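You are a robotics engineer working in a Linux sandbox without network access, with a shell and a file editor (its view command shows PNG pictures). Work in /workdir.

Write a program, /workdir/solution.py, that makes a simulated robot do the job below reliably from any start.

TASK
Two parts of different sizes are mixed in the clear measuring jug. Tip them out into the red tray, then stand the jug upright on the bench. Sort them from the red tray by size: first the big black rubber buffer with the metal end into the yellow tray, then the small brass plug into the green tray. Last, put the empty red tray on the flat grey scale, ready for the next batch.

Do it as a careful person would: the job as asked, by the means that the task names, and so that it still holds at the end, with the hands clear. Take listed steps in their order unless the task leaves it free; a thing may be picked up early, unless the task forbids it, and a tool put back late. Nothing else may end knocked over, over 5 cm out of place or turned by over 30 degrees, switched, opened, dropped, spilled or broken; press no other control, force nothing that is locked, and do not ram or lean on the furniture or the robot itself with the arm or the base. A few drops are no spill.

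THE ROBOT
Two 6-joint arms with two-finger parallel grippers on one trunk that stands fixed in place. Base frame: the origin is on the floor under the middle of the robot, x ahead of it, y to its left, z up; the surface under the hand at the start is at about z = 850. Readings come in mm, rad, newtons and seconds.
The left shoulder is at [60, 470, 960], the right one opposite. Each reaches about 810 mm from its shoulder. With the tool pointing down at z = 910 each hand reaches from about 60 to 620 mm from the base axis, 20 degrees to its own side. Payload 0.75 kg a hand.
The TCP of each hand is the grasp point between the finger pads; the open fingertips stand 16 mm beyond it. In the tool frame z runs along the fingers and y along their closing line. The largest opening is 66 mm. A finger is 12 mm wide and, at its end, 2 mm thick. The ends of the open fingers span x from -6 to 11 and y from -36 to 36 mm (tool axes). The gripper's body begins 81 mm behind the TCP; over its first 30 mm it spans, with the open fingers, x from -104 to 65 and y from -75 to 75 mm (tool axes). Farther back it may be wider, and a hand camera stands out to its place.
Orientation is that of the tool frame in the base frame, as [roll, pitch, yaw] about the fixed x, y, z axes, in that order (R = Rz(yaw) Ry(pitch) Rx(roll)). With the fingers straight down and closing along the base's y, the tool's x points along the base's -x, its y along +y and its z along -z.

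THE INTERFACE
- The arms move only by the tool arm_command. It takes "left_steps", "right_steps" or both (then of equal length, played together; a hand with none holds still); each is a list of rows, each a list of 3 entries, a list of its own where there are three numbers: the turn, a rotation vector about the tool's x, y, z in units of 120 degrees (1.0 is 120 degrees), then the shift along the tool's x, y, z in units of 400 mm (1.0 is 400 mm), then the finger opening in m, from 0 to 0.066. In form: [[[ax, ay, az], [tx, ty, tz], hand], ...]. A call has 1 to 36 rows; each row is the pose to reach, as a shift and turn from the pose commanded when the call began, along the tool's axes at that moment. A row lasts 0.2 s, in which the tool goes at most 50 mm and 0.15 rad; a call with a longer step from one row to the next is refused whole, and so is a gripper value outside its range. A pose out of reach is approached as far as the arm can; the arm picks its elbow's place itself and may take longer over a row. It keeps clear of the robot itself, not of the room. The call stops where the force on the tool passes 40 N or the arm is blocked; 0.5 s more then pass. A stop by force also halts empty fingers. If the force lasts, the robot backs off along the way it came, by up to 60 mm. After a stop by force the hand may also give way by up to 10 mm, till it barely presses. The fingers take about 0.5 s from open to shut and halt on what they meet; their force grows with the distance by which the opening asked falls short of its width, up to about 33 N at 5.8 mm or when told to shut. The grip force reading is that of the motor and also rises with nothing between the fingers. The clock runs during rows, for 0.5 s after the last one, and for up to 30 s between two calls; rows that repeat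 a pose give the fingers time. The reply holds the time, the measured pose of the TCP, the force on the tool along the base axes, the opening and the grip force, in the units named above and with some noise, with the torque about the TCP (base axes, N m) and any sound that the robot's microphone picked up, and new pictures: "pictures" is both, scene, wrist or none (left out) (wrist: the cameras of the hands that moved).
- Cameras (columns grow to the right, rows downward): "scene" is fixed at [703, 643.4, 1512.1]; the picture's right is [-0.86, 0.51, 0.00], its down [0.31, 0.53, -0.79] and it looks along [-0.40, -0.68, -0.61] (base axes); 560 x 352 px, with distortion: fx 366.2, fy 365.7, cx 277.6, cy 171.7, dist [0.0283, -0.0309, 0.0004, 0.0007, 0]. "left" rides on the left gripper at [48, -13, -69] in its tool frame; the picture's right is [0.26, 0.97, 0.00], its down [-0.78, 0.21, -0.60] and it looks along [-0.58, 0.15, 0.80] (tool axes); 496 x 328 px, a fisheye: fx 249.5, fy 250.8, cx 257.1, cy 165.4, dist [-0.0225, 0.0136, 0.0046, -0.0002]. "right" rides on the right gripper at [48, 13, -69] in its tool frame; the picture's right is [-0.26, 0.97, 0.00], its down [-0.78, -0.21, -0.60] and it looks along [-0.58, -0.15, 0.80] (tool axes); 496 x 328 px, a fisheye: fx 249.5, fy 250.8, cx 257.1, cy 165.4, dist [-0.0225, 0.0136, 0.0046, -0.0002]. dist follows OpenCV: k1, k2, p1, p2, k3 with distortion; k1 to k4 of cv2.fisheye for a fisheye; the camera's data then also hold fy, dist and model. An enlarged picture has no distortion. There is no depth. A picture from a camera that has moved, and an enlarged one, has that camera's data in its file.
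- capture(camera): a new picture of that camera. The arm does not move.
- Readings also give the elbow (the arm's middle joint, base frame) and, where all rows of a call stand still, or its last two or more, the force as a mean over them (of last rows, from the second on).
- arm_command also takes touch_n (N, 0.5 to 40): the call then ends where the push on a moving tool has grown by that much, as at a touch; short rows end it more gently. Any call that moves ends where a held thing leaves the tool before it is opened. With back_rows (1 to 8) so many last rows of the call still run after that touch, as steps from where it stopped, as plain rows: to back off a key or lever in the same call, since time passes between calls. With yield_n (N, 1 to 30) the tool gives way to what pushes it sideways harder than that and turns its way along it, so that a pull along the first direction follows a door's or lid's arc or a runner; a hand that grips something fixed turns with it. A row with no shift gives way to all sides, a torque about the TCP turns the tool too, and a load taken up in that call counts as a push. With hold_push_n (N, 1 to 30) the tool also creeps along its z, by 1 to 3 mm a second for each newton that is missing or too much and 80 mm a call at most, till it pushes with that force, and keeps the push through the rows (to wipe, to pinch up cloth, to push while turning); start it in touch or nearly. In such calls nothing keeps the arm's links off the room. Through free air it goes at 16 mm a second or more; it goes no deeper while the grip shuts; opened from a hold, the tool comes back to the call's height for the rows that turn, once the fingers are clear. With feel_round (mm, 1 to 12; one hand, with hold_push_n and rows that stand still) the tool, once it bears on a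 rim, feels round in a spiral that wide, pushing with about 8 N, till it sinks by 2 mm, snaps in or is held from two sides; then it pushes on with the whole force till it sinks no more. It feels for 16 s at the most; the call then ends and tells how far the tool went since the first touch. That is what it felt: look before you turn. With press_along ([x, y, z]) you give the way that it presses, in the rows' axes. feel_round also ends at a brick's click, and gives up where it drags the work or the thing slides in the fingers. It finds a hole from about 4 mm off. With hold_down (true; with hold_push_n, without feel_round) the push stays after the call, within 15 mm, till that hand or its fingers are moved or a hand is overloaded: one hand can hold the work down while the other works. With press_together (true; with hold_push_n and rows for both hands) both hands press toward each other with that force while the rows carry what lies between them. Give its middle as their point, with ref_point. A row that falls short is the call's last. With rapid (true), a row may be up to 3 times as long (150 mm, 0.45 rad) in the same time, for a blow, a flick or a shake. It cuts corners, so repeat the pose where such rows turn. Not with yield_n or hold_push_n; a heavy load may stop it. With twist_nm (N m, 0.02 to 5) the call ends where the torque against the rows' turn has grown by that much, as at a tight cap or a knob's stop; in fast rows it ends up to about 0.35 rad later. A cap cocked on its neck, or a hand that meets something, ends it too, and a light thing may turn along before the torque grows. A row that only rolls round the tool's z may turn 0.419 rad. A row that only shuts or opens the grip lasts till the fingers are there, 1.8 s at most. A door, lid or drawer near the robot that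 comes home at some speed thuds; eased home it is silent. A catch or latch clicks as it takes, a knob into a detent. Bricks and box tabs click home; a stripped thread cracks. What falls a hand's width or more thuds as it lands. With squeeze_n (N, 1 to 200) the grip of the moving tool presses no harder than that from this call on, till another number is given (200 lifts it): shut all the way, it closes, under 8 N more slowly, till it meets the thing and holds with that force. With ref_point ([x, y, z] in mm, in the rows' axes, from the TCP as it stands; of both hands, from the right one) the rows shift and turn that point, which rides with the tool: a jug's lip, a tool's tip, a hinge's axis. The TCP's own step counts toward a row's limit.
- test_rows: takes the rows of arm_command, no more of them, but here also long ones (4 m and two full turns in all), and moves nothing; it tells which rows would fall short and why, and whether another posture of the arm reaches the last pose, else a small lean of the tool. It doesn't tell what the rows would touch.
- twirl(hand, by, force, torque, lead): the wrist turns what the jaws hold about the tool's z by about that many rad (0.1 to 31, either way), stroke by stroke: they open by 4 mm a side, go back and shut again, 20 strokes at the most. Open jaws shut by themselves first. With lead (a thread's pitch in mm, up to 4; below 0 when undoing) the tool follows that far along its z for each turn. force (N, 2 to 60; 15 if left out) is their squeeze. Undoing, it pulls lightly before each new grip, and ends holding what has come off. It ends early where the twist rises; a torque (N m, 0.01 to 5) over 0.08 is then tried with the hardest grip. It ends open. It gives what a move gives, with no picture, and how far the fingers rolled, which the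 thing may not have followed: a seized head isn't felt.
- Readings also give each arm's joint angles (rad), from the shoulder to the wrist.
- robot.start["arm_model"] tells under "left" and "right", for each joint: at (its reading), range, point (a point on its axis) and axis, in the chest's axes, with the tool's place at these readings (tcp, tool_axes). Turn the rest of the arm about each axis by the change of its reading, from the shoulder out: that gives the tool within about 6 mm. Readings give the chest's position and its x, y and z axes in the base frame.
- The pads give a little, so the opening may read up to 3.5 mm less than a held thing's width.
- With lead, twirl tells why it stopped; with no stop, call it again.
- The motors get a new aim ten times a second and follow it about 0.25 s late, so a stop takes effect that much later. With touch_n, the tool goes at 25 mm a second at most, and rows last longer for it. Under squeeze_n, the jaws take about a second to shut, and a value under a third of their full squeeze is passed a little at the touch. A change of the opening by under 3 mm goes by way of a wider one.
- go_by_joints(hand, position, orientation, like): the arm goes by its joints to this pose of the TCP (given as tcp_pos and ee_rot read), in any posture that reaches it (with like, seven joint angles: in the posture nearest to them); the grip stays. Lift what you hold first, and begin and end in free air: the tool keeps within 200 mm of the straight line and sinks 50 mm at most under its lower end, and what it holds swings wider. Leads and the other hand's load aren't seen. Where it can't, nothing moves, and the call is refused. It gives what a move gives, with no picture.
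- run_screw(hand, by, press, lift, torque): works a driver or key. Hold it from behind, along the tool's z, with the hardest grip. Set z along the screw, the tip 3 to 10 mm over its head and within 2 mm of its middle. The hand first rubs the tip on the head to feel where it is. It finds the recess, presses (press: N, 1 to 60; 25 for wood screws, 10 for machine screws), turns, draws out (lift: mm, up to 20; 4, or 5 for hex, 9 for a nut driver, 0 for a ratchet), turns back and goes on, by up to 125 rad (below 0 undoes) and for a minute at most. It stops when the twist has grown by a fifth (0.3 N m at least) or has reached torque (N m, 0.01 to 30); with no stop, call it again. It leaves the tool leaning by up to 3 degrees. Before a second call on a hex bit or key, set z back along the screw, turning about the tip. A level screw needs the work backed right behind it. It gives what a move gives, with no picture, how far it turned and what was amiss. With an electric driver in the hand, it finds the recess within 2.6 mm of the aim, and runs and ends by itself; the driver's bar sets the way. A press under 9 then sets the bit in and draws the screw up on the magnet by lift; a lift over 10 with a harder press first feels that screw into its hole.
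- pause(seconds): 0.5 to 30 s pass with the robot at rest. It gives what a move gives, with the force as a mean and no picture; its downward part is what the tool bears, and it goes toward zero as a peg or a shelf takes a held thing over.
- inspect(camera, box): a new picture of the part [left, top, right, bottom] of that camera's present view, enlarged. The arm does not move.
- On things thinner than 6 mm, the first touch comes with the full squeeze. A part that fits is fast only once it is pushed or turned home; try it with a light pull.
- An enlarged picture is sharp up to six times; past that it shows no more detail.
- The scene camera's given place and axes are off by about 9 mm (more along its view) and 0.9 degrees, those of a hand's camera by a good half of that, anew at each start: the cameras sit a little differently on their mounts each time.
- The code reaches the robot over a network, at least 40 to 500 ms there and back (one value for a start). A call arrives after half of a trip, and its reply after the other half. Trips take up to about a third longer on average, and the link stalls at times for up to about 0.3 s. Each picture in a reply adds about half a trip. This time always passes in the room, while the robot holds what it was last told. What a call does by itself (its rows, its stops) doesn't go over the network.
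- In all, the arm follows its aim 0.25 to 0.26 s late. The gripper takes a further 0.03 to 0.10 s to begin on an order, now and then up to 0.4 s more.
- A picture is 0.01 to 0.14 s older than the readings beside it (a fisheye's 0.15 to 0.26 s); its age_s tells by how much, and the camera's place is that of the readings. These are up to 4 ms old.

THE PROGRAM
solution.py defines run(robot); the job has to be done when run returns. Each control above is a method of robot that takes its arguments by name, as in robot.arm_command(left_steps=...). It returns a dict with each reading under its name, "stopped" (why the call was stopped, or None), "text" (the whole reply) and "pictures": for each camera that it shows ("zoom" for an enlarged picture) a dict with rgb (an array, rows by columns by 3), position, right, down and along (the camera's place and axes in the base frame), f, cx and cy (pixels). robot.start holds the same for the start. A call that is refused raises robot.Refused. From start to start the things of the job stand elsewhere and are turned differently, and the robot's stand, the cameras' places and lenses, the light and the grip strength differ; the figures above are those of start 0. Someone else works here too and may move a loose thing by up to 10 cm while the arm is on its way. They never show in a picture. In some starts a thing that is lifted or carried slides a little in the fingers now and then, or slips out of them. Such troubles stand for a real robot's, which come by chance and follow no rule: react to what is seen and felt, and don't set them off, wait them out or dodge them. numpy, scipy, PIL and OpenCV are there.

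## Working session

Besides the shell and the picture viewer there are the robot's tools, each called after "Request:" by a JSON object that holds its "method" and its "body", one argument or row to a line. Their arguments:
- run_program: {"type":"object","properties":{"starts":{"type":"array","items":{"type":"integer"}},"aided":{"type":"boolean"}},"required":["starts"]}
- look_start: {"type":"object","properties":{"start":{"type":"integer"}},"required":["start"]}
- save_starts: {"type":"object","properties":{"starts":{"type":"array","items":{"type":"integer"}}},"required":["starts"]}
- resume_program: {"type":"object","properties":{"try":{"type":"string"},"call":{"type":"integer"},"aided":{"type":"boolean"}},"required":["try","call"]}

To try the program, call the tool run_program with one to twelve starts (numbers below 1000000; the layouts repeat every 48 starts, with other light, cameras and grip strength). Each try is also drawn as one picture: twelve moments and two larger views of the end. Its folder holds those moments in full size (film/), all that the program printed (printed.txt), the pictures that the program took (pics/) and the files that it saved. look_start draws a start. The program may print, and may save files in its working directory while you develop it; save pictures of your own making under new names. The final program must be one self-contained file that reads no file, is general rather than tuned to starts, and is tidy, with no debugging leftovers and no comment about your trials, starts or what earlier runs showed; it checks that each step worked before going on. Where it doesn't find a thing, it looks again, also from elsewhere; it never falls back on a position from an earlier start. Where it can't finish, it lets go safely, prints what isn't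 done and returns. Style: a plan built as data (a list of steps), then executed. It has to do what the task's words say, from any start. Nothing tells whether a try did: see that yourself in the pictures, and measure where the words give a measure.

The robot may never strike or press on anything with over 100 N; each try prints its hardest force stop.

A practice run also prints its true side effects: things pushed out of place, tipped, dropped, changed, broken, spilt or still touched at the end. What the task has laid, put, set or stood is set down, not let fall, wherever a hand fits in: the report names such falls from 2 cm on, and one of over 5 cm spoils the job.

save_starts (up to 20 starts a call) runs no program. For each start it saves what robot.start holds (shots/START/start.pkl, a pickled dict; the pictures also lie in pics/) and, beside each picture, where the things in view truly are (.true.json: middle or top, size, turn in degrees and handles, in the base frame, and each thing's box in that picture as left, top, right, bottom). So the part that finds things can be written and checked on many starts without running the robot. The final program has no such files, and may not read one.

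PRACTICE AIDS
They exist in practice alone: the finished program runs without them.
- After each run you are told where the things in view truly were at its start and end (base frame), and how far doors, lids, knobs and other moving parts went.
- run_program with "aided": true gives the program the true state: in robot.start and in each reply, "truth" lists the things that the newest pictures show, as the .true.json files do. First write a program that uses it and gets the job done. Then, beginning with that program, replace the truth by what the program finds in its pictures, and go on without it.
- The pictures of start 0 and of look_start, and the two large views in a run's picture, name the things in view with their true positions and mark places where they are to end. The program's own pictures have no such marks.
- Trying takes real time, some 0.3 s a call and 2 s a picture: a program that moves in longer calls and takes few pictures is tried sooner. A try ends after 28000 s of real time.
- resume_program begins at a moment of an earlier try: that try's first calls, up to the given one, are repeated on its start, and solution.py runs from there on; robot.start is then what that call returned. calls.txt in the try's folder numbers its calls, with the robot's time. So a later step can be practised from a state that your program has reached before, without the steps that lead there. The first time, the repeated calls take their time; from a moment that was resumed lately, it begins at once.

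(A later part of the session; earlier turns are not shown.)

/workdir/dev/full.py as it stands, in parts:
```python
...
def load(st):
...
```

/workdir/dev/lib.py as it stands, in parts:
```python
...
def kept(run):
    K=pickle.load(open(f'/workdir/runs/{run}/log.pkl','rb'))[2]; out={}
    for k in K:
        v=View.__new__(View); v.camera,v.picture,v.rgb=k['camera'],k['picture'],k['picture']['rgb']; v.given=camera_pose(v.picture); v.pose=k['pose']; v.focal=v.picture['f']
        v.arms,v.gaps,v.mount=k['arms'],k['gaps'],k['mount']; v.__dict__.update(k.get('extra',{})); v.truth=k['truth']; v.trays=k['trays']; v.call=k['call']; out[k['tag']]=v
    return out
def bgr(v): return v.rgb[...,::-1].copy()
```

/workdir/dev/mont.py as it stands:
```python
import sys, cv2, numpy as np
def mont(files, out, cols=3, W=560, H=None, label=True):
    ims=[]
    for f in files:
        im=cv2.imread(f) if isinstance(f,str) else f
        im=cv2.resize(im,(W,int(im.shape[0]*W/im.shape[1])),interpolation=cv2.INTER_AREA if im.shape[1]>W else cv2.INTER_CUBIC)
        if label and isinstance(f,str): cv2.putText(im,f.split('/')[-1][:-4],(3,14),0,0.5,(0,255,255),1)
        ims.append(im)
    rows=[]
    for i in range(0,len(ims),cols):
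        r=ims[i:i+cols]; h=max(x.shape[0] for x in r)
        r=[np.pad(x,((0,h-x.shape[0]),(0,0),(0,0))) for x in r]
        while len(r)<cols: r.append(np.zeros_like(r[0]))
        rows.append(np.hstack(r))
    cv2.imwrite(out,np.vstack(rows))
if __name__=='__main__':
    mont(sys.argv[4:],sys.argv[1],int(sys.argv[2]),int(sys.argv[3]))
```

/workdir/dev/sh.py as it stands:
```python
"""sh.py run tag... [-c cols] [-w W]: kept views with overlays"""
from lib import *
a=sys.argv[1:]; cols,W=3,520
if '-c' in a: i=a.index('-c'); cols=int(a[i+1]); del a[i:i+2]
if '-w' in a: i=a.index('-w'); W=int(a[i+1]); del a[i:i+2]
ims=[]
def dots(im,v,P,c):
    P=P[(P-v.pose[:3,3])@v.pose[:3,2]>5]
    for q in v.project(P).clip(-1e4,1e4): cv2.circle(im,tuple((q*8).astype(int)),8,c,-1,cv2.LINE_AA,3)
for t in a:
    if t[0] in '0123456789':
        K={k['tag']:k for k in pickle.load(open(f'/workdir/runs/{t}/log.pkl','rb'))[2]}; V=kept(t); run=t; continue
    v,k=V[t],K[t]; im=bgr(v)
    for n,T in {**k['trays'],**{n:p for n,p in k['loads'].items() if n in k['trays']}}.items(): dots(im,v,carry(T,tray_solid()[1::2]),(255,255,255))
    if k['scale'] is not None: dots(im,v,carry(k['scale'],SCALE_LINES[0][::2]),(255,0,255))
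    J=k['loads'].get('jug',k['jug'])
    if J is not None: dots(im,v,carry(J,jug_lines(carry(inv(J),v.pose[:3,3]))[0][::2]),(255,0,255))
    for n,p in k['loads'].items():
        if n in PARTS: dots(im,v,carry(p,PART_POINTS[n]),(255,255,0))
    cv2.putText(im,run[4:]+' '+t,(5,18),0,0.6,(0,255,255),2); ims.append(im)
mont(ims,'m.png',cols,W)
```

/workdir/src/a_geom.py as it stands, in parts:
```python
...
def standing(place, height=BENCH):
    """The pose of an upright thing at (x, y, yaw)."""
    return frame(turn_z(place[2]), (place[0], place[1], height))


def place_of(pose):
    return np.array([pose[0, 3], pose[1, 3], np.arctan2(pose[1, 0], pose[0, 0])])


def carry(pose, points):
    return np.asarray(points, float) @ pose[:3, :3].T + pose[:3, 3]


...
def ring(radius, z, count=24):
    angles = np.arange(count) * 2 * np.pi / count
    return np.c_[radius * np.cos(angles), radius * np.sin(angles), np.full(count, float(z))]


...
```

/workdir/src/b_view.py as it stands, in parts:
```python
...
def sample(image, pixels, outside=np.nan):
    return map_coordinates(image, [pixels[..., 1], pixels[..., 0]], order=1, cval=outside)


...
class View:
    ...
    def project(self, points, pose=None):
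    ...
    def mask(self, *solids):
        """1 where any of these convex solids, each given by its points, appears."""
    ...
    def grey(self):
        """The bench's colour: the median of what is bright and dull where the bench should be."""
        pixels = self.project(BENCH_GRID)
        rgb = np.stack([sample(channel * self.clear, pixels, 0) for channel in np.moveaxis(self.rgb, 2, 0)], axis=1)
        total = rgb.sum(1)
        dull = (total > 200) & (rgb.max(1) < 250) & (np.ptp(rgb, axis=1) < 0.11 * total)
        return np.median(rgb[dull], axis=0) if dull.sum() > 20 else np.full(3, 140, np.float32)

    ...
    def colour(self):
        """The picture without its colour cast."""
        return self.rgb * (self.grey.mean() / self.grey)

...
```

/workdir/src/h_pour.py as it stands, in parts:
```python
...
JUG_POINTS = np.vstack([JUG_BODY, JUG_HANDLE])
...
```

```bash
cd /workdir && cat src/a_geom.py && cat runs/012_start7/notes.txt | cut -c1-170 | head -120
```

```text
"""Tip two parts out of a jug, sort them into trays and put the emptied tray on the scale.

The trays and the fingers, whose shapes are known, serve as calibration targets: every
picture refines the arms' joint offsets, the cameras' mounts and the trays' places together.
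Lengths are in mm, angles in rad, poses are 4 x 4 matrices in the base frame.
"""
import itertools
from collections import namedtuple
from functools import cached_property

import cv2
import numpy as np
from scipy.ndimage import binary_fill_holes, map_coordinates
from scipy.spatial import ConvexHull
from scipy.spatial.transform import Rotation

BENCH = 850.0
STAND, NEAR = 200.0, 400.0   # the x where the robot's own stand ends, and where the air kept free for it ends
UP = np.array([0.0, 0.0, 1.0])
inv, norm, rad = np.linalg.inv, np.linalg.norm, np.radians


class Trouble(Exception):
    """A step did not work out."""


# ---------------------------------------------------------------- geometry

def turn(vector):
    return cv2.Rodrigues(np.array(vector, float))[0]


def turn_y(angle):
    c, s = np.cos(angle), np.sin(angle)
    return np.array([[c, 0, s], [0, 1, 0], [-s, 0, c]])


def turn_z(angle):
    c, s = np.cos(angle), np.sin(angle)
    return np.array([[c, -s, 0], [s, c, 0], [0, 0, 1]])


def turn_vector(rotation):
    return Rotation.from_matrix(rotation).as_rotvec()


def frame(rotation=np.eye(3), position=(0, 0, 0)):
    pose = np.eye(4)
    pose[:3, :3], pose[:3, 3] = rotation, position
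    return pose


def nudge(six):
    """The pose of a small shift and rotation vector."""
    return frame(turn(six[3:6]), six[:3])


def shifted(pose, by):
    return frame(position=by) @ pose


def standing(place, height=BENCH):
    """The pose of an upright thing at (x, y, yaw)."""
    return frame(turn_z(place[2]), (place[0], place[1], height))


def place_of(pose):
    return np.array([pose[0, 3], pose[1, 3], np.arctan2(pose[1, 0], pose[0, 0])])


def carry(pose, points):
    return np.asarray(points, float) @ pose[:3, :3].T + pose[:3, 3]


def unit(vectors):
    return vectors / (norm(vectors, axis=-1, keepdims=True) + 1e-12)


def wrap(angle, period=2 * np.pi):
    return (angle + period / 2) % period - period / 2


def ring(radius, z, count=24):
    angles = np.arange(count) * 2 * np.pi / count
    return np.c_[radius * np.cos(angles), radius * np.sin(angles), np.full(count, float(z))]


def leaning(heading, lean, roll=0.0):
    """Tool axes that lean from straight down towards a heading, rolled about the fingers."""
    return turn_z(heading) @ turn_y(np.pi - lean) @ turn_z(roll)


def between(start, end, step, swing=0.1):
    """Evenly spaced poses on the straight way from start to end, without the start."""
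    spin, shift = turn_vector(start[:3, :3].T @ end[:3, :3]), end[:3, 3] - start[:3, 3]
    count = int(np.ceil(max(norm(shift) / step, norm(spin) / swing, 1e-6)))
    return [frame(start[:3, :3] @ turn(spin * k / count), start[:3, 3] + shift * k / count)
            for k in range(1, count + 1)]


def beyond(*excesses):
    """The signed distance from a solid, given how far points lie beyond each of its square-set faces."""
    excess = np.stack(np.broadcast_arrays(*excesses))
    return norm(excess.clip(0), axis=0) + excess.max(0).clip(max=0)


def jacobian(function, at, steps):
    value = function(at)
    return value, np.stack([(function(at + step) - value) / norm(step) for step in np.diag(steps)], axis=1)


def climb(score, at, steps, halvings=3):
    """Go uphill by ever smaller steps along each axis. Returns the score and the place reached."""
    at, best = np.array(at, float), score(np.array(at, float))
    moves = [sign * step for step in np.diag(steps) if step.any() for sign in (1, -1)]
    for size in 0.5 ** np.arange(halvings + 1):
        for _ in range(12):
            before = best
            for move in moves:
                value = score(at + size * move)
                if value > best:
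                    at, best = at + size * move, value
            if best == before:
                break
    return best, at


# ---------------------------------------------------------------- the arms' kinematics

SIDE = {"left": 1, "right": -1}
OTHER = {"left": "right", "right": "left"}
UPPER_ARM, FOREARM, HAND = np.array([60.0, 0, 300.0]), 300.0, 200.0
JOINT_LOW = np.array([-3.054, -1.815, 0.035, -3.054, -1.833, -3.054])
JOINT_HIGH = np.array([3.054, 1.222, 3.107, 3.054, 2.199, 3.054])


def shoulder(hand):
    return np.array([60.0, 470.0 * SIDE[hand], 960.0])


def skeleton(hand, q):
    """The tool's pose and the places of the elbow and the wrist at joint angles q."""
    sense = -SIDE[hand]
    upper = turn_z(sense * q[0]) @ turn_y(q[1])
    fore = upper @ turn_y(q[2])
    axes = fore @ turn_z(sense * q[3]) @ turn_y(q[4]) @ turn_z(sense * q[5])
    elbow = shoulder(hand) + upper @ UPPER_ARM
    wrist = elbow + FOREARM * fore[:, 2]
    return frame(axes, wrist + HAND * axes[:, 2]), elbow, wrist


def forward(hand, q):
    return skeleton(hand, q)[0]


def inverse(hand, pose):
    """Joint angles (elbow up, wrist bent forward) for a tool pose; None where out of reach."""
    sense, upper = -SIDE[hand], norm(UPPER_ARM)
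    wrist = pose[:3, 3] - HAND * pose[:3, 2] - shoulder(hand)
    cosine = (wrist @ wrist - upper ** 2 - FOREARM ** 2) / (2 * upper * FOREARM)
    if abs(cosine) > 1:
        return None
    bend, crank = np.arccos(cosine), np.arctan2(UPPER_ARM[0], UPPER_ARM[2])
    waist = np.arctan2(wrist[1], wrist[0])
    pitch = (np.arctan2(norm(wrist[:2]), wrist[2]) - crank
             - np.arctan2(FOREARM * np.sin(bend), upper + FOREARM * cosine))
    rest = (turn_z(waist) @ turn_y(pitch + bend + crank)).T @ pose[:3, :3]
    q = np.array([sense * waist, pitch, bend + crank, sense * np.arctan2(rest[1, 2], rest[0, 2]),
                  np.arccos(np.clip(rest[2, 2], -1, 1)), sense * np.arctan2(rest[2, 1], -rest[2, 0])])
    return q if np.all((q >= JOINT_LOW) & (q <= JOINT_HIGH)) else None


def ease(hand, pose):
    """How far (rad) a pose is from joint stops, a stretched elbow and a straight wrist."""
    q = inverse(hand, pose)
    if q is None:
        return -1.0
    return min((q - JOINT_LOW).min(), (JOINT_HIGH - q).min(), (q[2] - 0.5) / 2, q[4] - 0.25)


def read_pose(reading, hand):
    return frame(Rotation.from_euler("xyz", reading[hand + "_ee_rot"]).as_matrix(), reading[hand + "_tcp_pos"])


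def read_joints(reading, hand):
    return np.array(reading[hand + "_joint angles"])[[0, 1, 3, 4, 5, 6]]


# ---------------------------------------------------------------- the hand's shape

OPEN, FINGER_TIP = 66.0, 15.5
PAD = np.array([3.0, 0.0, 0.0])
HAND_BODY = np.array([*itertools.product(np.linspace(-104, 65, 6), np.linspace(-75, 75, 5), (-81, -130)),
                      *itertools.product((30, 68), (-33, 33), (-62,))])


def arm_points(hand, q):
    """Points on the forearm, the gripper's body and its camera."""
    tool, elbow, wrist = skeleton(hand, q)
    spine = np.vstack([np.linspace(elbow, wrist, 6), carry(tool, (0, 0, -160))])
    return np.vstack([carry(tool, HAND_BODY), *(spine + 45 * way for way in (*ring(1, 0, 6), -UP))])


def finger_section(back, gap):
    """Least x, greatest x, inner y, outer y and z of a finger, so far back from its tip."""
    return -1.5 - 0.33 * back, 8.3 + 0.21 * back, gap / 2, gap / 2 + 1.2 + 0.39 * back, FINGER_TIP - back


def finger_corners(gap, side, backs):
    return np.array([(x, side * y, z) for x0, x1, y0, y1, z in (finger_section(b, gap) for b in backs)
                     for x in (x0, x1) for y in (y0, y1)])


def fingers(gap):
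    return np.vstack([finger_corners(gap, side, (0, 20, 40, 60)) for side in (1, -1)])


def finger_outline(gap):
    """Points, directions and outward normals of the open fingers' outline in their camera."""
    rows = []
    for side in (1, -1):
        for back in np.linspace(3, 22, 8):
            _, x, _, y, z = finger_section(back, gap)
            rows.append([(x, side * y, z), (0.21, side * 0.39, -1), (1, 0, 0)])
        for x in np.linspace(0.5, 6.3, 6):
            rows.append([(x, side * gap / 2, FINGER_TIP), (1, 0, 0), (0, 0, 1)])
        for back in np.linspace(3, 35, 8):
            x, _, y, _, z = finger_section(back, gap)
            rows.append([(x, side * (y + 0.08 * back), z), (-0.33, side * 0.08, -1), (-1, 0, 0)])
    return np.array(rows, float).transpose(1, 0, 2)


[0] == get_bearings
[3] look scene gry  red [285.   24.4  -7.9]
[4] look left r  red [282.7  19.   -7.9]
[5] look right   red [282.7  19.   -7.9]
[5] == empty_jug red
[7] look left gr  red [269.3  11.3  -7.4]
[7] spot_jug (0.71 [244.  244.    1.6])
[9] look left ry  red [268.1  12.9  -7.4]
[10] fit_jug 0.61 [244.  245.5   1.6]
[14] look left gr  red [268.9  15.   -7.4]
[14] refit_jug 0.50 [244.  245.5   1.6]
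[19] follow left touch err [-0.1 -1.4  1.6]
[20] close_in left err [ 1.3  0.4 -0.2] gap 7.60
[23] look scene gy  red [268.6  14.7  -7.5]
[24] look left   red [268.6  14.7  -7.5]
[26] look scene gry  red [269.4  15.8  -7.1]
[28] look scene gry  red [269.2  15.7  -7.3]
[30] look scene gy  red [269.   15.6  -7.3]
[31] look left   red [269.   15.6  -7.3]
[33] look scene gy  red [268.9  15.5  -7.3]
[34] look left   red [268.9  15.5  -7.3]
[36] look scene gy  red [268.8  15.4  -7.3]
[37] look left   red [268.8  15.4  -7.3]
[39] look scene gy  red [268.7  15.3  -7.3]
[40] look left   red [268.7  15.3  -7.3]
[42] look scene gy  red [268.7  15.3  -7.3]
[43] look left   red [268.7  15.3  -7.3]
[48] follow left touch err [ 0.8 -1.9  2.1]
[51] put_down left <[263.5  90.2 937.1] tilt120 yaw3>
[53] look left gr  red [281.1  36.3  -8.9]
[53] refit_jug 0.44 [261.3 184.1   1.6]
[56] look left r  red [280.7  36.1  -8.8]
[57] fit_part buffer 1 <[250.7  54.1 874. ] tilt90 yaw-120> 0.73
[59] look left r  red [280.6  36.   -8.7]
[60] fit_part plug 1 <[344.6  58.5 869.5] tilt89 yaw52> 0.77
[60] == bring buffer red
[60] == bring plug red
[60] == bring buffer yellow
[62] look left r  red [280.3  35.7  -8.7]
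[63] fit_part buffer 1 <[250.1  54.2 874. ] tilt90 yaw-120> 0.72
[65] look left r  red [280.5  36.6  -8.7]
[66] fit_part buffer 2 <[250.2  55.1 874. ] tilt90 yaw-120> 0.72
[66] fit_part plug 2 <[344.7  59.1 867.6] tilt91 yaw58> 0.81
[66] plan_grasp buffer None
[66] FAILED the fingers cannot get at the buffer
[66] == g False
[66] let_go
[66] == bring buffer yellow
[68] look left r  red [280.3  36.5  -8.7]
[69] fit_part buffer 1 <[249.3  55.5 874.1] tilt91 yaw84> 0.73
[71] look left r  red [280.4  36.5  -8.7]
[72] fit_part buffer 2 <[249.7  55.5 874. ] tilt90 yaw-120> 0.71
[72] fit_part plug 2 <[344.4  59.5 867.7] tilt91 yaw59> 0.81
[72] plan_grasp buffer None
[72] FAILED the fingers cannot get at the buffer
[72] == g False
[72] let_go
[72] == bring buffer yellow
[74] look left r  red [280.4  36.5  -8.7]
[75] fit_part buffer 1 <[249.4  55.  874.1] tilt91 yaw84> 0.72
[77] look left r  red [280.2  36.8  -8.7]
[78] fit_part buffer 2 <[249.2  55.3 874. ] tilt90 yaw-120> 0.71
[78] fit_part plug 2 <[344.5  59.3 867.7] tilt90 yaw55> 0.82
[78] plan_grasp buffer None
[78] FAILED the fingers cannot get at the buffer
[78] == g False
[78] let_go
[78] == bring buffer yellow
[80] look left r  red [280.2  36.8  -8.7]
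[81] fit_part buffer 1 <[250.   55.8 874.1] tilt91 yaw69> 0.74
[83] look left r  red [280.2  36.9  -8.7]
[84] fit_part buffer 2 <[249.9  55.7 874. ] tilt90 yaw-120> 0.71
[84] fit_part plug 2 <[344.9  59.9 867.7] tilt91 yaw59> 0.82
[84] plan_grasp buffer None
[84] FAILED the fingers cannot get at the buffer
[84] == g False
[84] let_go
[84] == bring buffer yellow
[86] look left r  red [280.1  37.   -8.7]
[87] fit_part buffer 1 <[248.6  55.5 874. ] tilt90 yaw-90> 0.74
[89] look left r  red [280.1  37.2  -8.7]
[90] fit_part buffer 2 <[249.1  55.7 874. ] tilt90 yaw-120> 0.72
[90] fit_part plug 2 <[344.4  59.7 867.7] tilt90 yaw55> 0.82
[90] plan_grasp buffer None
[90] FAILED the fingers cannot get at the buffer
[90] == g False
[90] let_go
[90] == stand_clear
[92] cpu 93.78
```

```bash
cd /workdir/dev && cat lib.py && cat > t33.py <<'E'
from lib import *
K=kept('012_start7'); v=K['w7']
jug=standing([244,245.5,1.6]); place=place_of(jug)
for y in range(150,-121,-30):
    row=[]
    for x in (0,15,45,75):
        s=place+(x,y,0)
        light = v.colour.sum(2) / v.grey.sum()
        plain = (np.ptp(v.colour, axis=2) < 0.08 * v.colour.sum(2)) & (light > 0.55)
        plain = np.maximum(plain * v.clear, v.mask(carry(jug, JUG_POINTS)))
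        row.append(sample(plain, v.project(carry(standing(s), np.vstack([ring(r, 0) for r in (20, 40, 55, 70)]))), 0).mean())
    print(y,np.round(row,2))
im=bgr(v); im2=(np.dstack([plain]*3)*255).astype(np.uint8)
mont([im,im2],'m.png',2,700)
E
python t33.py
```

```text
import glob,pickle,json,time,sys
for f in sorted(glob.glob('/workdir/src/[a-y]_*.py')): exec(compile(open(f).read(),f,'exec'))
from mont import mont
np.set_printoptions(precision=2,suppress=True,linewidth=170)
def shot(i): return pickle.load(open(f'/workdir/shots/{i}/start.pkl','rb'))
def truth(i):
    th={}
    for c in ['scene','left','right']:
        for t in json.load(open(f'/workdir/shots/{i}/pics/000_{c}.true.json'))['things']:
            th[(t['name'],tuple(t.get('centre',t.get('top'))))]=t
    return list(th.values())
def layout(tr):
    T=[(t['centre'][0],t['centre'][1],np.radians(t['yaw'])) for t in tr if t['name']=='parts tray']; d={}
    if len(T)==3:
        red=min(T,key=lambda t:t[0]+0.5*t[1]); T.remove(red); T.sort(key=lambda t:t[1])
        d=dict(red=red,green=T[0],yellow=T[1])
    for t in tr:
        if t['name']=='measuring jug': a=np.radians(t['yaw']+180); d['jug']=(t['centre'][0]+14.5*np.cos(a),t['centre'][1]+14.5*np.sin(a),a)
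        if t['name']=='flat scale pan': d['pan']=(t['top'][0],t['top'][1],np.radians(t['yaw']))
    return {k:np.array(v) for k,v in d.items()}
LAY=[layout(truth(i)) for i in range(48)]
def kept(run):
    K=pickle.load(open(f'/workdir/runs/{run}/log.pkl','rb'))[2]; out={}
    for k in K:
        v=View.__new__(View); v.camera,v.picture,v.rgb=k['camera'],k['picture'],k['picture']['rgb']; v.given=camera_pose(v.picture); v.pose=k['pose']; v.focal=v.picture['f']
        v.arms,v.gaps,v.mount=k['arms'],k['gaps'],k['mount']; v.__dict__.update(k.get('extra',{})); v.truth=k['truth']; v.trays=k['trays']; v.call=k['call']; out[k['tag']]=v
    return out
def bgr(v): return v.rgb[...,::-1].copy()
150 [0.29 0.32 0.47 0.72]
120 [0.53 0.55 0.66 0.81]
90 [0.79 0.78 0.83 0.92]
60 [0.94 0.94 0.93 0.89]
30 [1.   0.99 0.94 0.84]
0 [1.   1.   0.93 0.75]
-30 [1.   1.   0.93 0.8 ]
-60 [1.   1.   0.97 0.83]
-90 [0.97 1.   1.   0.91]
-120 [0.84 0.88 0.92 0.93]
```

View /workdir/dev/m.png

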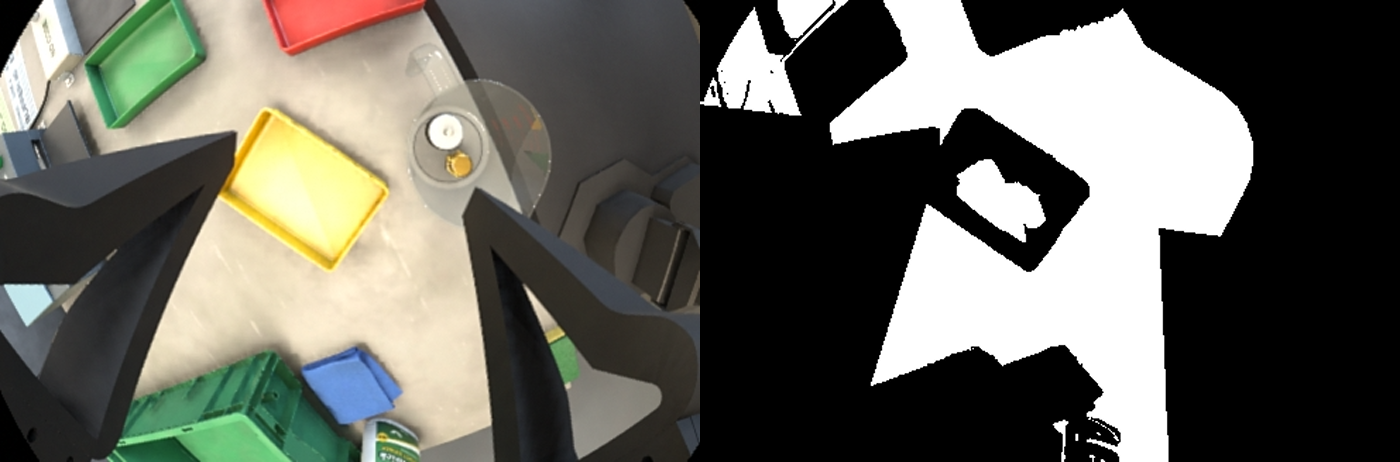

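```bash
cd /workdir/dev && python sh.py 012_start7 w23 w28 w30 w36 w42 w37 -c 3 -w 560 && cat ../src/c_survey.py
```

```text
# ---------------------------------------------------------------- trays and calibration

TRAY_HALF, TRAY_HEIGHT, TRAY_WALL = np.array([85.0, 60.0]), 35.0, 3.0
TRAY_FLOOR = BENCH + 4.0
TRAY_CORNERS = np.array([(x, y, z) for x in (-85, 85) for y in (-60, 60) for z in (0, TRAY_HEIGHT)])
WORK_CORNER, WORK_SIZE = np.array([80.0, -520.0]), np.array([760.0, 1080.0])


def tray_outline(eye):
    """A tray's outline from an eye in its own frame: points, directions, normals, and which are feet."""
    rows = []
    for axis, side in itertools.product((0, 1), (1, -1)):
        outward, along = side * np.eye(3)[axis], np.eye(3)[1 - axis]
        ahead = eye @ outward - TRAY_HALF[axis]
        radius, z, inset = (3.0, 3.0, 0.8) if ahead > 0 else (1.5, 32.5, -0.15)
        bulge = radius * unit(np.array([eye[2] - z, -ahead]))
        edge = outward * (TRAY_HALF[axis] - inset - radius + bulge[0]) + UP * (z + bulge[1])
        half = TRAY_HALF[1 - axis] - 12
        rows += [[edge + s * along, along, outward, [ahead > 0] * 3] for s in np.arange(-half, half + 1, 8)]
    points, along, outward, foot = np.array(rows, float).transpose(1, 0, 2)
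    return points, along, outward, foot[:, 0] > 0


def tray_edges(view, name, place, height, reach):
    """Outline points of a tray (own frame) with the pixels, normals and weights found for them."""
    pose = standing(place, height)
    points, along, outward, foot = tray_outline(carry(inv(pose), view.pose[:3, 3]))
    pixels, normals = view.outline(carry(pose, points), along @ pose[:3, :3].T, outward @ pose[:3, :3].T)
    density = view.focal / norm(pose[:3, 3] - view.pose[:3, 3])
    strength, region = view.paints[name]
    found, pixels = view.snap(strength, pixels, normals, max(reach * density, 2), 3, region)
    others = sum(paint[1] for other, paint in view.paints.items() if other != name)
    found &= ~foot | (sample(others, pixels + max(3, 2 * density) * normals, 0) < 0.5)
    weights = np.where(foot, 0.5, 1.0) / np.hypot(0.25, 0.3 * density)
    return points[found], pixels[found], normals[found], weights[found]


def edge_misfit(view, edges, pose, camera=None):
    points, pixels, normals, weights = edges
    return ((view.project(carry(pose, points), camera) - pixels) * normals).sum(1) * weights


def tray_solid(margin=0.0):
    """Points along the edges of a tray, grown by a margin."""
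    side = np.linspace(-1, 1, 7)
    return np.array([(x * (TRAY_HALF[0] + margin), y * (TRAY_HALF[1] + margin), z) for x in side for y in side
                     for z in (0, TRAY_HEIGHT + margin) if max(abs(x), abs(y)) == 1])


def stray_paint(view, name, old, new):
    """The share of a tray's paint, seen at a new pose, that it could not show at its old one."""
    paint = view.paints[name][1] * view.plain * view.mask(carry(new, tray_solid()))
    return (paint * (1 - view.mask(carry(old, tray_solid(2))))).sum() / (paint.sum() + 1)


def spot_tray(view, name, expected, height):
    """The place (x, y, yaw) where a picture shows a tray; None if too little of it is seen."""
    cell, level = 4.0, height + TRAY_HEIGHT / 2
    shape = tuple((WORK_SIZE / cell).astype(int))
    painted = view.plan(view.paints[name][1] * view.plain, WORK_CORNER, shape, cell, level)
    if painted.sum() * cell ** 2 < 5000:
        return None
    bare = view.plan(view.plain, WORK_CORNER, shape, cell, level) - painted
    grid = np.stack(np.mgrid[:shape[0], :shape[1]], axis=-1) * cell + WORK_CORNER
    middle = np.average(grid.reshape(-1, 2), axis=0, weights=painted.ravel()) if expected is None else expected[:2]
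    sight = np.r_[middle, level] - view.pose[:3, 3]
    smear = np.clip(sight[:2] / abs(sight[2]), -2, 2) * TRAY_HEIGHT / 2
    distance = 0 if expected is None else norm(grid - expected[:2], axis=2)
    best = (-np.inf, None, 0)
    for yaw in (0 if expected is None else expected[2]) + rad(np.arange(-90, 90, 5)):
        corners = (TRAY_CORNERS @ turn_z(yaw).T)[:, :2]
        inner = np.zeros((81, 81), np.float32)
        fill_hull(inner, np.vstack([corners + smear, corners - smear])[:, ::-1] / cell + 40)
        rim = cv2.dilate(inner, np.ones((11, 11), np.uint8)) - inner
        covered = cv2.filter2D(painted, -1, inner - 1.5 * rim, borderType=cv2.BORDER_CONSTANT)
        score = (covered - 0.6 * cv2.filter2D(bare, -1, inner, borderType=cv2.BORDER_CONSTANT)) / inner.sum()
        if expected is not None:
            score -= 0.0005 * distance + 0.03 * abs(yaw - expected[2]) + (distance > 220)
        at = np.unravel_index(score.argmax(), shape)
        if score[at] > best[0]:
            best = (score[at], np.r_[grid[at], yaw], covered[at] / inner.sum())
    return best[1] if best[0] > 0.2 and best[2] > 0.3 else None


def fit_tray(view, name, expected, height=BENCH):
    """A tray's place and edges in one picture, with the camera taken as known; or None."""
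    place = spot_tray(view, name, expected, height)
    if place is None:
        return None
    for reach in (14, 8, 6):
        edges = tray_edges(view, name, place, height, reach)
        if len(edges[0]) < 16:
            return None
        for _ in range(3):
            misfit, slope = jacobian(lambda p: edge_misfit(view, edges, standing(p, height)), place, (0.1, 0.1, 1e-3))
            weighted = slope.T / (1 + (misfit / reach) ** 2)
            place = place - np.linalg.solve(weighted @ slope + np.diag([0.1, 0.1, 300]), weighted @ misfit)
    return place, edges


class Survey:
    """One Gaussian estimate of the arms' joint offsets, the cameras' mounts and the trays' places."""

    SLOTS = {"left": slice(0, 12), "right": slice(12, 24), "scene": slice(24, 30),
             "red": slice(30, 33), "green": slice(33, 36), "yellow": slice(36, 39), "jitter": slice(39, 45)}
    ARM_DOUBT = [3, 3, 6, 0.006, 0.006, 0.008, 0.025, 0.025, 0.03, 0.05, 0.05, 0.05]
    SCENE_DOUBT = [5, 5, 10, 0.01, 0.01, 0.01]
    TRAY_DOUBT = [100, 100, 1]
    JITTER_DOUBT = [0.5, 0.5, 0.8, 0.002, 0.002, 0.002]
    TRAYS = ("red", "green", "yellow")

    def __init__(self, start):
        self.doubt = np.r_[self.ARM_DOUBT * 2, self.SCENE_DOUBT, self.TRAY_DOUBT * 3, self.JITTER_DOUBT]
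        self.state, self.spread = np.zeros(len(self.doubt)), np.diag(self.doubt ** 2)
        self.given_mounts = {hand: inv(read_pose(start, hand)) @ camera_pose(start["pictures"][hand]) for hand in SIDE}
        self.known, self.seen, self.moved = set(), set(), set()
        self.heights = dict.fromkeys(self.TRAYS, BENCH)

    def offsets(self, hand):
        return self.state[self.SLOTS[hand]][6:]

    def mounts(self):
        return {hand: self.given_mounts[hand] @ nudge(self.state[self.SLOTS[hand]]) for hand in SIDE}

    def tray(self, name):
        return standing(self.state[self.SLOTS[name]], self.heights[name])

    def camera(self, view, state):
        own, pose = state[self.SLOTS[view.camera]], view.given
        if view.camera in SIDE:
            q = view.arms[view.camera]
            pose = forward(view.camera, q + own[6:]) @ inv(forward(view.camera, q)) @ pose
        return pose @ nudge(own) @ nudge(state[self.SLOTS["jitter"]])

    def view(self, camera, picture, reading):
        view = View(camera, picture, reading, self.mounts())
        view.pose = self.camera(view, self.state)
        return view

    def freed(self, state, spread, name, value):
        """Copies of an estimate in which all that was known of one slot is given up."""
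        state, spread, slot = state.copy(), spread.copy(), self.SLOTS[name]
        spread[slot, :] = spread[:, slot] = 0
        spread[slot, slot] = np.diag(self.doubt[slot] ** 2)
        state[slot] = value
        return state, spread

    def loosen(self, name, by):
        """Allow for a tray having been nudged by about so many mm."""
        slot = self.SLOTS[name]
        self.spread[slot, slot] += np.diag([by, by, by / 80]) ** 2

    def put(self, name, pose):
        """Note that a tray has been left at about this pose."""
        self.state, self.spread = self.freed(self.state, self.spread, name, place_of(pose))
        self.heights[name] = pose[2, 3]

    def solve(self, misfit, names, prior, spread, scales, begin=None):
        """Robust update from a misfit that depends on the named slots: state, spread and cost."""
        active = np.concatenate([np.arange(len(prior))[self.SLOTS[name]] for name in names])
        state, firmness = (prior if begin is None else begin).copy(), inv(spread)

        def of_active(values):
            trial = state.copy()
            trial[active] = values
            return misfit(trial)

        for scale in scales:
            value, slope = jacobian(of_active, state[active], self.doubt[active] * 1e-3)
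            weighted = 0.15 * slope.T / (1 + (value / scale) ** 2)
            total, pull = firmness.copy(), firmness @ (state - prior)
            total[np.ix_(active, active)] += weighted @ slope
            pull[active] += weighted @ value
            state = state - np.linalg.solve(total, pull)
        cost = 0.6 * np.log1p((misfit(state) / 2) ** 2).sum() + (state - prior) @ firmness @ (state - prior)
        return state, inv(total), cost

    def learn_mount(self, view):
        """Find where a hand's camera sits from the outline of its open fingers."""
        hand, slot = view.camera, self.SLOTS[view.camera]
        shape, density = finger_outline(view.gaps[hand]), view.focal / 100

        def contrast(shift):
            pixels, normals = view.outline(*shape, self.given_mounts[hand] @ frame(position=shift))
            outer, inner = (sample(view.brightness, pixels + s * density * normals) for s in (1, -1))
            return np.nansum(np.clip(outer - inner, -1, 0.7))

        state = self.state.copy()
        across, along = np.arange(-12, 13, 2), np.arange(-24, 25, 4)
        state[slot][:3] = max(itertools.product(across, across, along), key=contrast)
        for reach in (3, 1.5, 1):
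            pixels, normals = view.outline(*shape, self.given_mounts[hand] @ nudge(state[slot]))
            found, pixels = view.snap(-view.brightness, pixels, normals, reach * density, 0.08)
            edges = shape[0][found], pixels[found], normals[found], 10 / density

            def misfit(trial):
                return edge_misfit(view, edges, np.eye(4), self.given_mounts[hand] @ nudge(trial[slot]))

            state, spread, _ = self.solve(misfit, [hand], self.state, self.spread, (4 * reach, 2 * reach), state)
        if (abs(misfit(state)) < 3).sum() < 0.6 * len(found):
            return False
        self.state, self.spread = state, spread
        self.known.add(hand)
        return True

    def learn(self, view, names=TRAYS):
        """Take in the trays that a picture shows; `seen` and `moved` tell which."""
        fits = {name: fit_tray(view, name, self.state[self.SLOTS[name]] if name in self.known else None,
                               self.heights[name]) for name in names}
        fits = {name: fit for name, fit in fits.items() if fit is not None}
        edges = {name: fit[1] for name, fit in fits.items()}
        self.seen, self.moved = set(fits), set()
        if not fits:
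            return view

        def misfit(trial):
            camera = self.camera(view, trial)
            return np.concatenate([edge_misfit(view, found, standing(trial[self.SLOTS[name]], self.heights[name]), camera)
                                   for name, found in edges.items()])

        active, outcomes = [view.camera, "jitter", *fits], []
        familiar = [name for name in fits if name in self.known]
        for count in range(len(familiar) + 1):
            for moved in itertools.combinations(familiar, count):
                prior = self.state, self.spread
                for name in set(moved) | (set(fits) - self.known):
                    prior = self.freed(*prior, name, fits[name][0])
                state, _, cost = self.solve(misfit, active, *prior, (200, 30, 6, 2))
                outcomes.append((cost + 30 * count, state, prior, moved))
            if min(outcome[0] for outcome in outcomes) < 30 * (count + 1):
                break
        _, state, prior, moved = min(outcomes, key=lambda outcome: outcome[0])
        view.pose = self.camera(view, state)
        misread = [name for name in moved if stray_paint(
            view, name, self.tray(name), standing(state[self.SLOTS[name]], self.heights[name])) < 0.015]
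        if misread:
            view.pose = self.camera(view, self.state)
            return self.learn(view, [name for name in fits if name not in misread])
        for reach in (4, 2):
            view.pose = self.camera(view, state)
            edges = {name: tray_edges(view, name, state[self.SLOTS[name]], self.heights[name], reach) for name in fits}
            state, spread, _ = self.solve(misfit, active, *prior, (3, 2), state)
        view.pose = self.camera(view, state)
        self.state, self.spread = self.freed(state, spread, "jitter", 0)
        self.known |= set(fits)
        self.moved = set(moved)
        return view
```

View /workdir/dev/m.png

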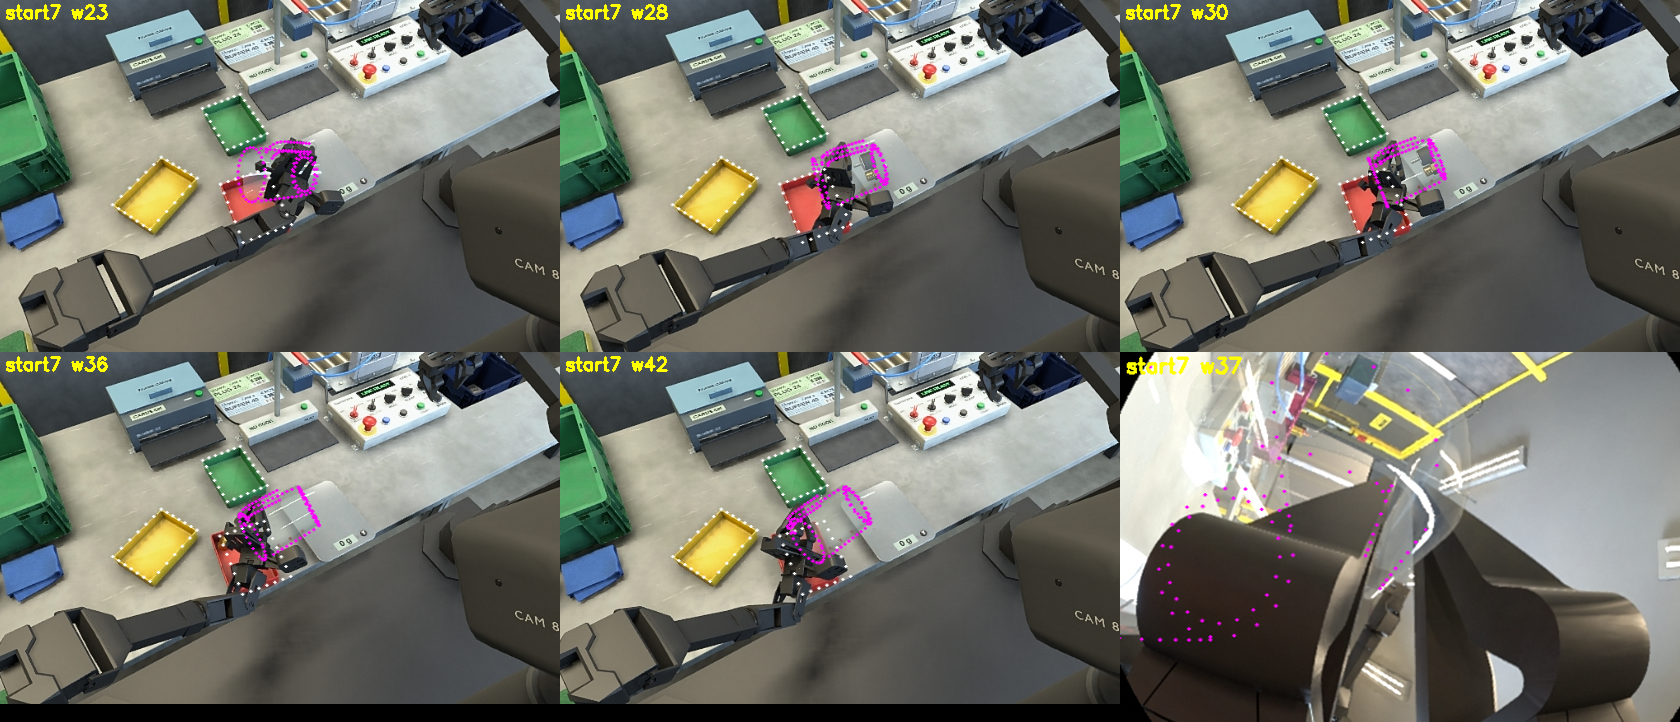

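```bash
cd /workdir/dev && cat > t34.py <<'E'
import glob,re,sys,pickle,numpy as np
for d in sorted(sum([glob.glob(f'../runs/{p}_start*') for p in sys.argv[1:]],[])):
    L=open(d+'/notes.txt').read().split('\n')
    i=next((k for k,l in enumerate(L) if 'close_in' in l),None)
    if i is None: continue
    out=[];p0=None
    for l in L[i+1:]:
        m=re.search(r'look (\w+) (\w*) .*red \[(.*)\]',l)
        if m:
            p=np.array(m[3].split(),float)
            if p0 is None: p0=p
            s='r' in m[2]
            if m[1]=='scene' or s: out.append(('%s%.0f'%(m[1][0] if m[1]!='scene' else '',np.hypot(*(p-p0)[:2]))) if s else '-')
        if 'refit_jug' in l: break
    LOG=pickle.load(open(d+'/log.pkl','rb'))[0]
    print(d[8:],' '.join(out),'cam',np.round(LOG[0][2]['pictures']['scene']['position']))
E
python t34.py 010 011 012; cat ../src/b_view.py
```

```text
010_start0 0 0 1 0 28 27 27 27 r27 cam [ 703.  643. 1512.]
010_start19 0 0 0 0 27 27 27 27 r27 27 27 27 27 27 27 27 27 r27 cam [ 438.  631. 1494.]
010_start31 0 1 1 1 51 51 51 51 cam [ 649.  405. 1620.]
010_start4 0 1 1 2 38 37 37 37 r40 cam [ 628.  355. 1663.]
011_start0 0 0 1 14 13 13 13 13 cam [ 703.  643. 1512.]
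011_start1 0 0 1 1 1 25 23 23 cam [ 435.  481. 1734.]
011_start19 0 0 0 0 24 25 25 24 cam [ 438.  631. 1494.]
011_start2 0 0 1 1 4 4 4 4 cam [ 650.  514. 1598.]
011_start31 0 0 0 1 1 55 55 54 cam [ 649.  405. 1620.]
011_start5 0 0 1 1 25 25 25 24 cam [ 500.  634. 1467.]
012_start10 0 1 1 5 4 4 4 4 cam [ 663.  456. 1634.]
012_start11 0 0 0 1 37 36 36 36 l37 cam [ 778.  458. 1607.]
012_start12 0 1 1 2 3 53 52 52 l56 cam [ 489.  400. 1737.]
012_start13 0 0 0 0 47 56 56 56 cam [ 494.  715. 1454.]
012_start6 0 0 0 0 24 23 23 23 cam [ 332.  454. 1684.]
012_start7 - 1 1 - - - - - l25 cam [-148.  208. 1696.]
012_start8 0 0 1 1 1 37 37 37 cam [ 507.  733. 1487.]
012_start9 0 1 1 2 2 36 35 35 l35 cam [ 420.  439. 1667.]
# ---------------------------------------------------------------- pictures

BENCH_GRID = np.array(list(itertools.product(range(260, 620, 6), range(-400, 460, 6), [BENCH])))


def sample(image, pixels, outside=np.nan):
    return map_coordinates(image, [pixels[..., 1], pixels[..., 0]], order=1, cval=outside)


def blur(image, sigma):
    return cv2.GaussianBlur(image.astype(np.float32), (0, 0), sigma)


def fill_hull(image, pixels, value=1):
    hull = cv2.convexHull(np.clip(pixels * 8, -1e5, 1e5).astype(np.int32))
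    cv2.fillConvexPoly(image, hull, value, shift=3)


def edge_field(rgb, valid, size=1.0):
    """Faint and strong edges alike, as complex numbers of length up to 1 at twice their normal's angle."""
    valid = cv2.erode(valid, np.ones((2 * round(3 * size) + 1,) * 2, np.uint8)) > 0.99
    by_row, by_column = np.gradient(blur(np.log(rgb + 30.0), 0.9 * size), axis=(0, 1))
    slope = by_column + 1j * by_row
    power = (abs(slope) ** 2).sum(2) * valid
    noise = np.median(power[valid]) if valid.any() else 0
    field = (slope ** 2).sum(2) * valid / (blur(power, 3 * size) + 2 * noise + 1e-7)
    field = sum(part * (blur(image, 2 * size) - 0.7 * blur(image, 8 * size)) for part, image in ((1, field.real), (1j, field.imag)))
    return (field / np.maximum(abs(field), 0.4)).astype(np.complex64)


def camera_pose(picture):
    u, _, v = np.linalg.svd(np.c_[picture["right"], picture["down"], picture["along"]])
    return frame(u @ v, picture["position"])


class View:
    """A picture with the arm's readings at that time; `pose` is the camera's best known pose."""

    def __init__(self, camera, picture, reading, mounts):
        self.camera, self.picture, self.rgb = camera, picture, picture["rgb"]
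        self.given = self.pose = camera_pose(picture)
        self.focal = picture["f"]
        self.arms = {hand: read_joints(reading, hand) for hand in SIDE}
        self.gaps = {hand: reading[hand + "_finger_gap"] for hand in SIDE}
        self.mount = mounts.get(camera)

    def project(self, points, pose=None):
        pose, lens = self.pose if pose is None else pose, self.picture
        local = (np.asarray(points, float) - pose[:3, 3]) @ pose[:3, :3]
        x, y, z = local[..., 0], local[..., 1], local[..., 2]
        if lens.get("model") == "fisheye":
            radius = np.hypot(x, y) + 1e-9
            angle = np.arctan2(radius, z)
            scale = angle * np.polyval([*lens["dist"][3::-1], 1], np.minimum(angle, 1.5) ** 2) / radius
            x, y = x * scale, y * scale
        else:
            x, y = x / np.maximum(z, 1), y / np.maximum(z, 1)
            if "dist" in lens:
                k1, k2, p1, p2, k3 = lens["dist"]
                r2 = np.minimum(x * x + y * y, 1.5)
                gain = np.polyval([k3, k2, k1, 1], r2)
                x, y = (x * gain + 2 * p1 * x * y + p2 * (r2 + 2 * x * x),
                        y * gain + 2 * p2 * x * y + p1 * (r2 + 2 * y * y))
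        return np.stack([x * lens["f"] + lens["cx"], y * lens.get("fy", lens["f"]) + lens["cy"]], axis=-1)

    def outline(self, points, along, outward, pose=None):
        """Pixels of outline points and the outward normals there."""
        pixels = self.project(points, pose)
        normals = unit(self.project(points + 0.3 * along, pose) - pixels)[..., ::-1] * [1, -1]
        side = ((self.project(points + 0.3 * outward, pose) - pixels) * normals).sum(-1, keepdims=True)
        return pixels, np.where(side < 0, -normals, normals)

    def plan(self, image, corner, shape, cell, height, outside=0.0):
        """The image laid onto a level plane: rows run along x and columns along y."""
        x, y = np.mgrid[:shape[0], :shape[1]] * cell
        pixels = self.project(np.stack([x + corner[0], y + corner[1], np.full(shape, height)], axis=-1))
        return cv2.remap(image.astype(np.float32), pixels.astype(np.float32), None, cv2.INTER_LINEAR,
                         borderValue=outside)

    def mask(self, *solids):
        """1 where any of these convex solids, each given by its points, appears."""
        image = np.zeros(self.rgb.shape[:2], np.uint8)
        for points in solids:
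            ahead = unit(points - self.pose[:3, 3]) @ self.pose[:3, 2] > 0.2
            if ahead.sum() > 2:
                fill_hull(image, self.project(points[ahead]))
        return image.astype(np.float32)

    @cached_property
    def plain(self):
        """1 where neither the robot nor a blind is in the way."""
        return self.clear

    def blind(self, solids):
        self.plain = self.clear * (1 - self.mask(*solids))

    @cached_property
    def clear(self):
        """1 where neither the robot nor the rim of the lens hides the room."""
        hidden = np.zeros(self.rgb.shape[:2], np.uint8)
        if self.mount is None:
            for hand, q in self.arms.items():
                tool, elbow, wrist = skeleton(hand, q)
                jaws = [finger_corners(self.gaps[hand], side, (0, 70)) for side in (1, -1)]
                body = np.array(list(itertools.product((-100, 40), (-60, 60), (-81, -130))))
                ball = np.array(list(itertools.product((-25, 25), repeat=3)))
                links = [np.vstack([a + ball, b + ball]) for a, b in
                         ((shoulder(hand), elbow), (elbow, wrist), (wrist, carry(tool, (0, 0, -100))))]
                for solid in links + [carry(tool, points) for points in jaws + [body]]:
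                    if ((solid - self.pose[:3, 3]) @ self.pose[:3, 2]).min() > 20:
                        fill_hull(hidden, self.project(solid))
        else:
            gap = self.gaps[self.camera]
            for side in (1, -1):
                knuckle = itertools.product((-25, 27), (side * (gap / 2 + 3), side * (gap / 2 + 32)), (-30, -70))
                for solid in (finger_corners(gap, side, np.linspace(0, 70, 15)), np.array(list(knuckle))):
                    fill_hull(hidden, self.project(solid, self.mount))
            if self.picture.get("model") == "fisheye":
                row, column = np.indices(hidden.shape)
                hidden[np.hypot(column - self.picture["cx"], row - self.picture["cy"]) > 1.1 * self.focal] = 1
            margin = 2 * int(0.012 * self.focal) + 1
            hidden = cv2.dilate(hidden, np.ones((margin, margin), np.uint8))
        return 1 - hidden.astype(np.float32)

    @cached_property
    def grey(self):
        """The bench's colour: the median of what is bright and dull where the bench should be."""
        pixels = self.project(BENCH_GRID)
        rgb = np.stack([sample(channel * self.clear, pixels, 0) for channel in np.moveaxis(self.rgb, 2, 0)], axis=1)
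        total = rgb.sum(1)
        dull = (total > 200) & (rgb.max(1) < 250) & (np.ptp(rgb, axis=1) < 0.11 * total)
        return np.median(rgb[dull], axis=0) if dull.sum() > 20 else np.full(3, 140, np.float32)

    @cached_property
    def colour(self):
        """The picture without its colour cast."""
        return self.rgb * (self.grey.mean() / self.grey)

    @cached_property
    def brightness(self):
        return blur(np.log(self.rgb.mean(2) + 30), 0.8)

    @cached_property
    def paints(self):
        """For each tray colour: how strong it is, and where it is."""
        red, green, blue = np.moveaxis(self.colour, 2, 0)
        total = red + green + blue + 40
        strength = {"red": red - (green + blue) / 2, "green": green - (red + blue) / 2,
                    "yellow": (red + green) / 2 - blue}
        where = {"red": (red - np.maximum(green, blue) > 0.12 * total) & (green - blue < 0.45 * (red - blue)),
                 "green": (green - red > 0.07 * total) & (green - blue > 0.02 * total),
                 "yellow": (np.minimum(red, green) - blue > 0.10 * total) & (green > 0.6 * red) & (red > 0.9 * green)}
        patch = np.ones((2 * int(min(0.02 * self.focal, 8)) + 1,) * 2, np.uint8)
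        whole = {name: cv2.morphologyEx(cv2.medianBlur(where[name].astype(np.uint8), 3), cv2.MORPH_CLOSE, patch)
                 for name in where}
        return {name: (blur(strength[name], 0.7), whole[name].astype(np.float32)) for name in where}

    @cached_property
    def materials(self):
        """For each material of the parts: from -1 where it is not, by 0 where unsure, to 1 where it is."""
        red, green, blue = np.moveaxis(blur(self.colour, 0.8), 2, 0)
        total = red + green + blue + 40
        light = (total - 40) / self.grey.sum()
        brass = (((np.minimum(red, green) - blue) / total - 0.08) / 0.02).clip(-1, 1)
        brass[binary_fill_holes(brass > 0) & (light > 1.0)] = 1
        dull = ((0.1 - abs(red - green) / total) / 0.03).clip(-1, 1)
        dark = ((0.68 - light) / 0.1).clip(-1, 1)
        free = self.clear * (1 - brass.clip(0))
        rubber, metal = np.minimum(dull, dark) * free, np.minimum(dull, 0.5 - 0.5 * dark) * free
        return {"brass": (brass + 0.7 * rubber.clip(0)).clip(-1, 1) * self.clear, "rubber": rubber,
                "black": np.minimum(dull, ((0.36 - light) / 0.08).clip(-1, 1)) * free,
                "metal": metal, "mirror": metal.clip(0) - 0.3 * rubber.clip(0),
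                "glint": 0.5 * ((light - 1.2) / 0.1).clip(0, 1) * free}

    @cached_property
    def edges(self):
        return edge_field(self.rgb, self.clear, max(1.0, self.focal / 330))

    def support(self, points, along):
        """For points of a line, how well an edge runs along it (up to 1), and whether they are in view."""
        pixels = self.project(points)
        way = (self.project(points + 0.3 * along) - pixels) @ [1, 1j]
        return -(sample(self.edges, pixels, 0) * np.conj(way / abs(way)) ** 2).real, sample(self.plain, pixels, 0)

    def snap(self, image, pixels, normals, reach, least, region=None):
        """Find the steepest fall of the image along each normal, within reach pixels.

        With a region, the fall has to lead out of it. Returns which were found, and where.
        """
        steps = np.arange(-np.ceil(reach) - 3, np.ceil(reach) + 3.1, 0.5)
        line = pixels[:, None] + steps[:, None] * normals[:, None]
        values = sample(image, line)
        fall = np.nan_to_num(values[:, 5:-7] - values[:, 7:-5])
        allowed = np.ones_like(fall, bool)
        if region is not None:
            inside, free = sample(region, line), sample(self.plain, line)
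            allowed = (inside[:, :-12] > 0.5) & (inside[:, 12:] < 0.5) & (free[:, 6:-6] > 0.9)
        rows, best = np.arange(len(pixels)), np.where(allowed, fall, 0).argmax(1)
        middle = np.clip(best, 1, fall.shape[1] - 2)
        before, peak, after = (fall[rows, middle + k] for k in (-1, 0, 1))
        found = (best == middle) & (peak > least) & (peak >= np.maximum(before, after))
        offset = steps[6:-6][middle] + 0.25 * (before - after) / np.minimum(before - 2 * peak + after, -1e-6)
        return found, pixels + offset[:, None] * normals


def box_around(view, points, margin=0.0):
    """The square of a camera's picture that holds the points, as far as the picture goes."""
    height, width = view.rgb.shape[:2]
    pixels = np.clip(view.project(points), 0, [width, height])
    low, high = pixels.min(0) - margin, pixels.max(0) + margin
    half = np.maximum((high - low) / 2, 20)
    middle = (low + high) / 2
    return [int(v) for v in np.clip(np.r_[middle - half, middle + half], 0, [width - 1, height - 1] * 2)]
```

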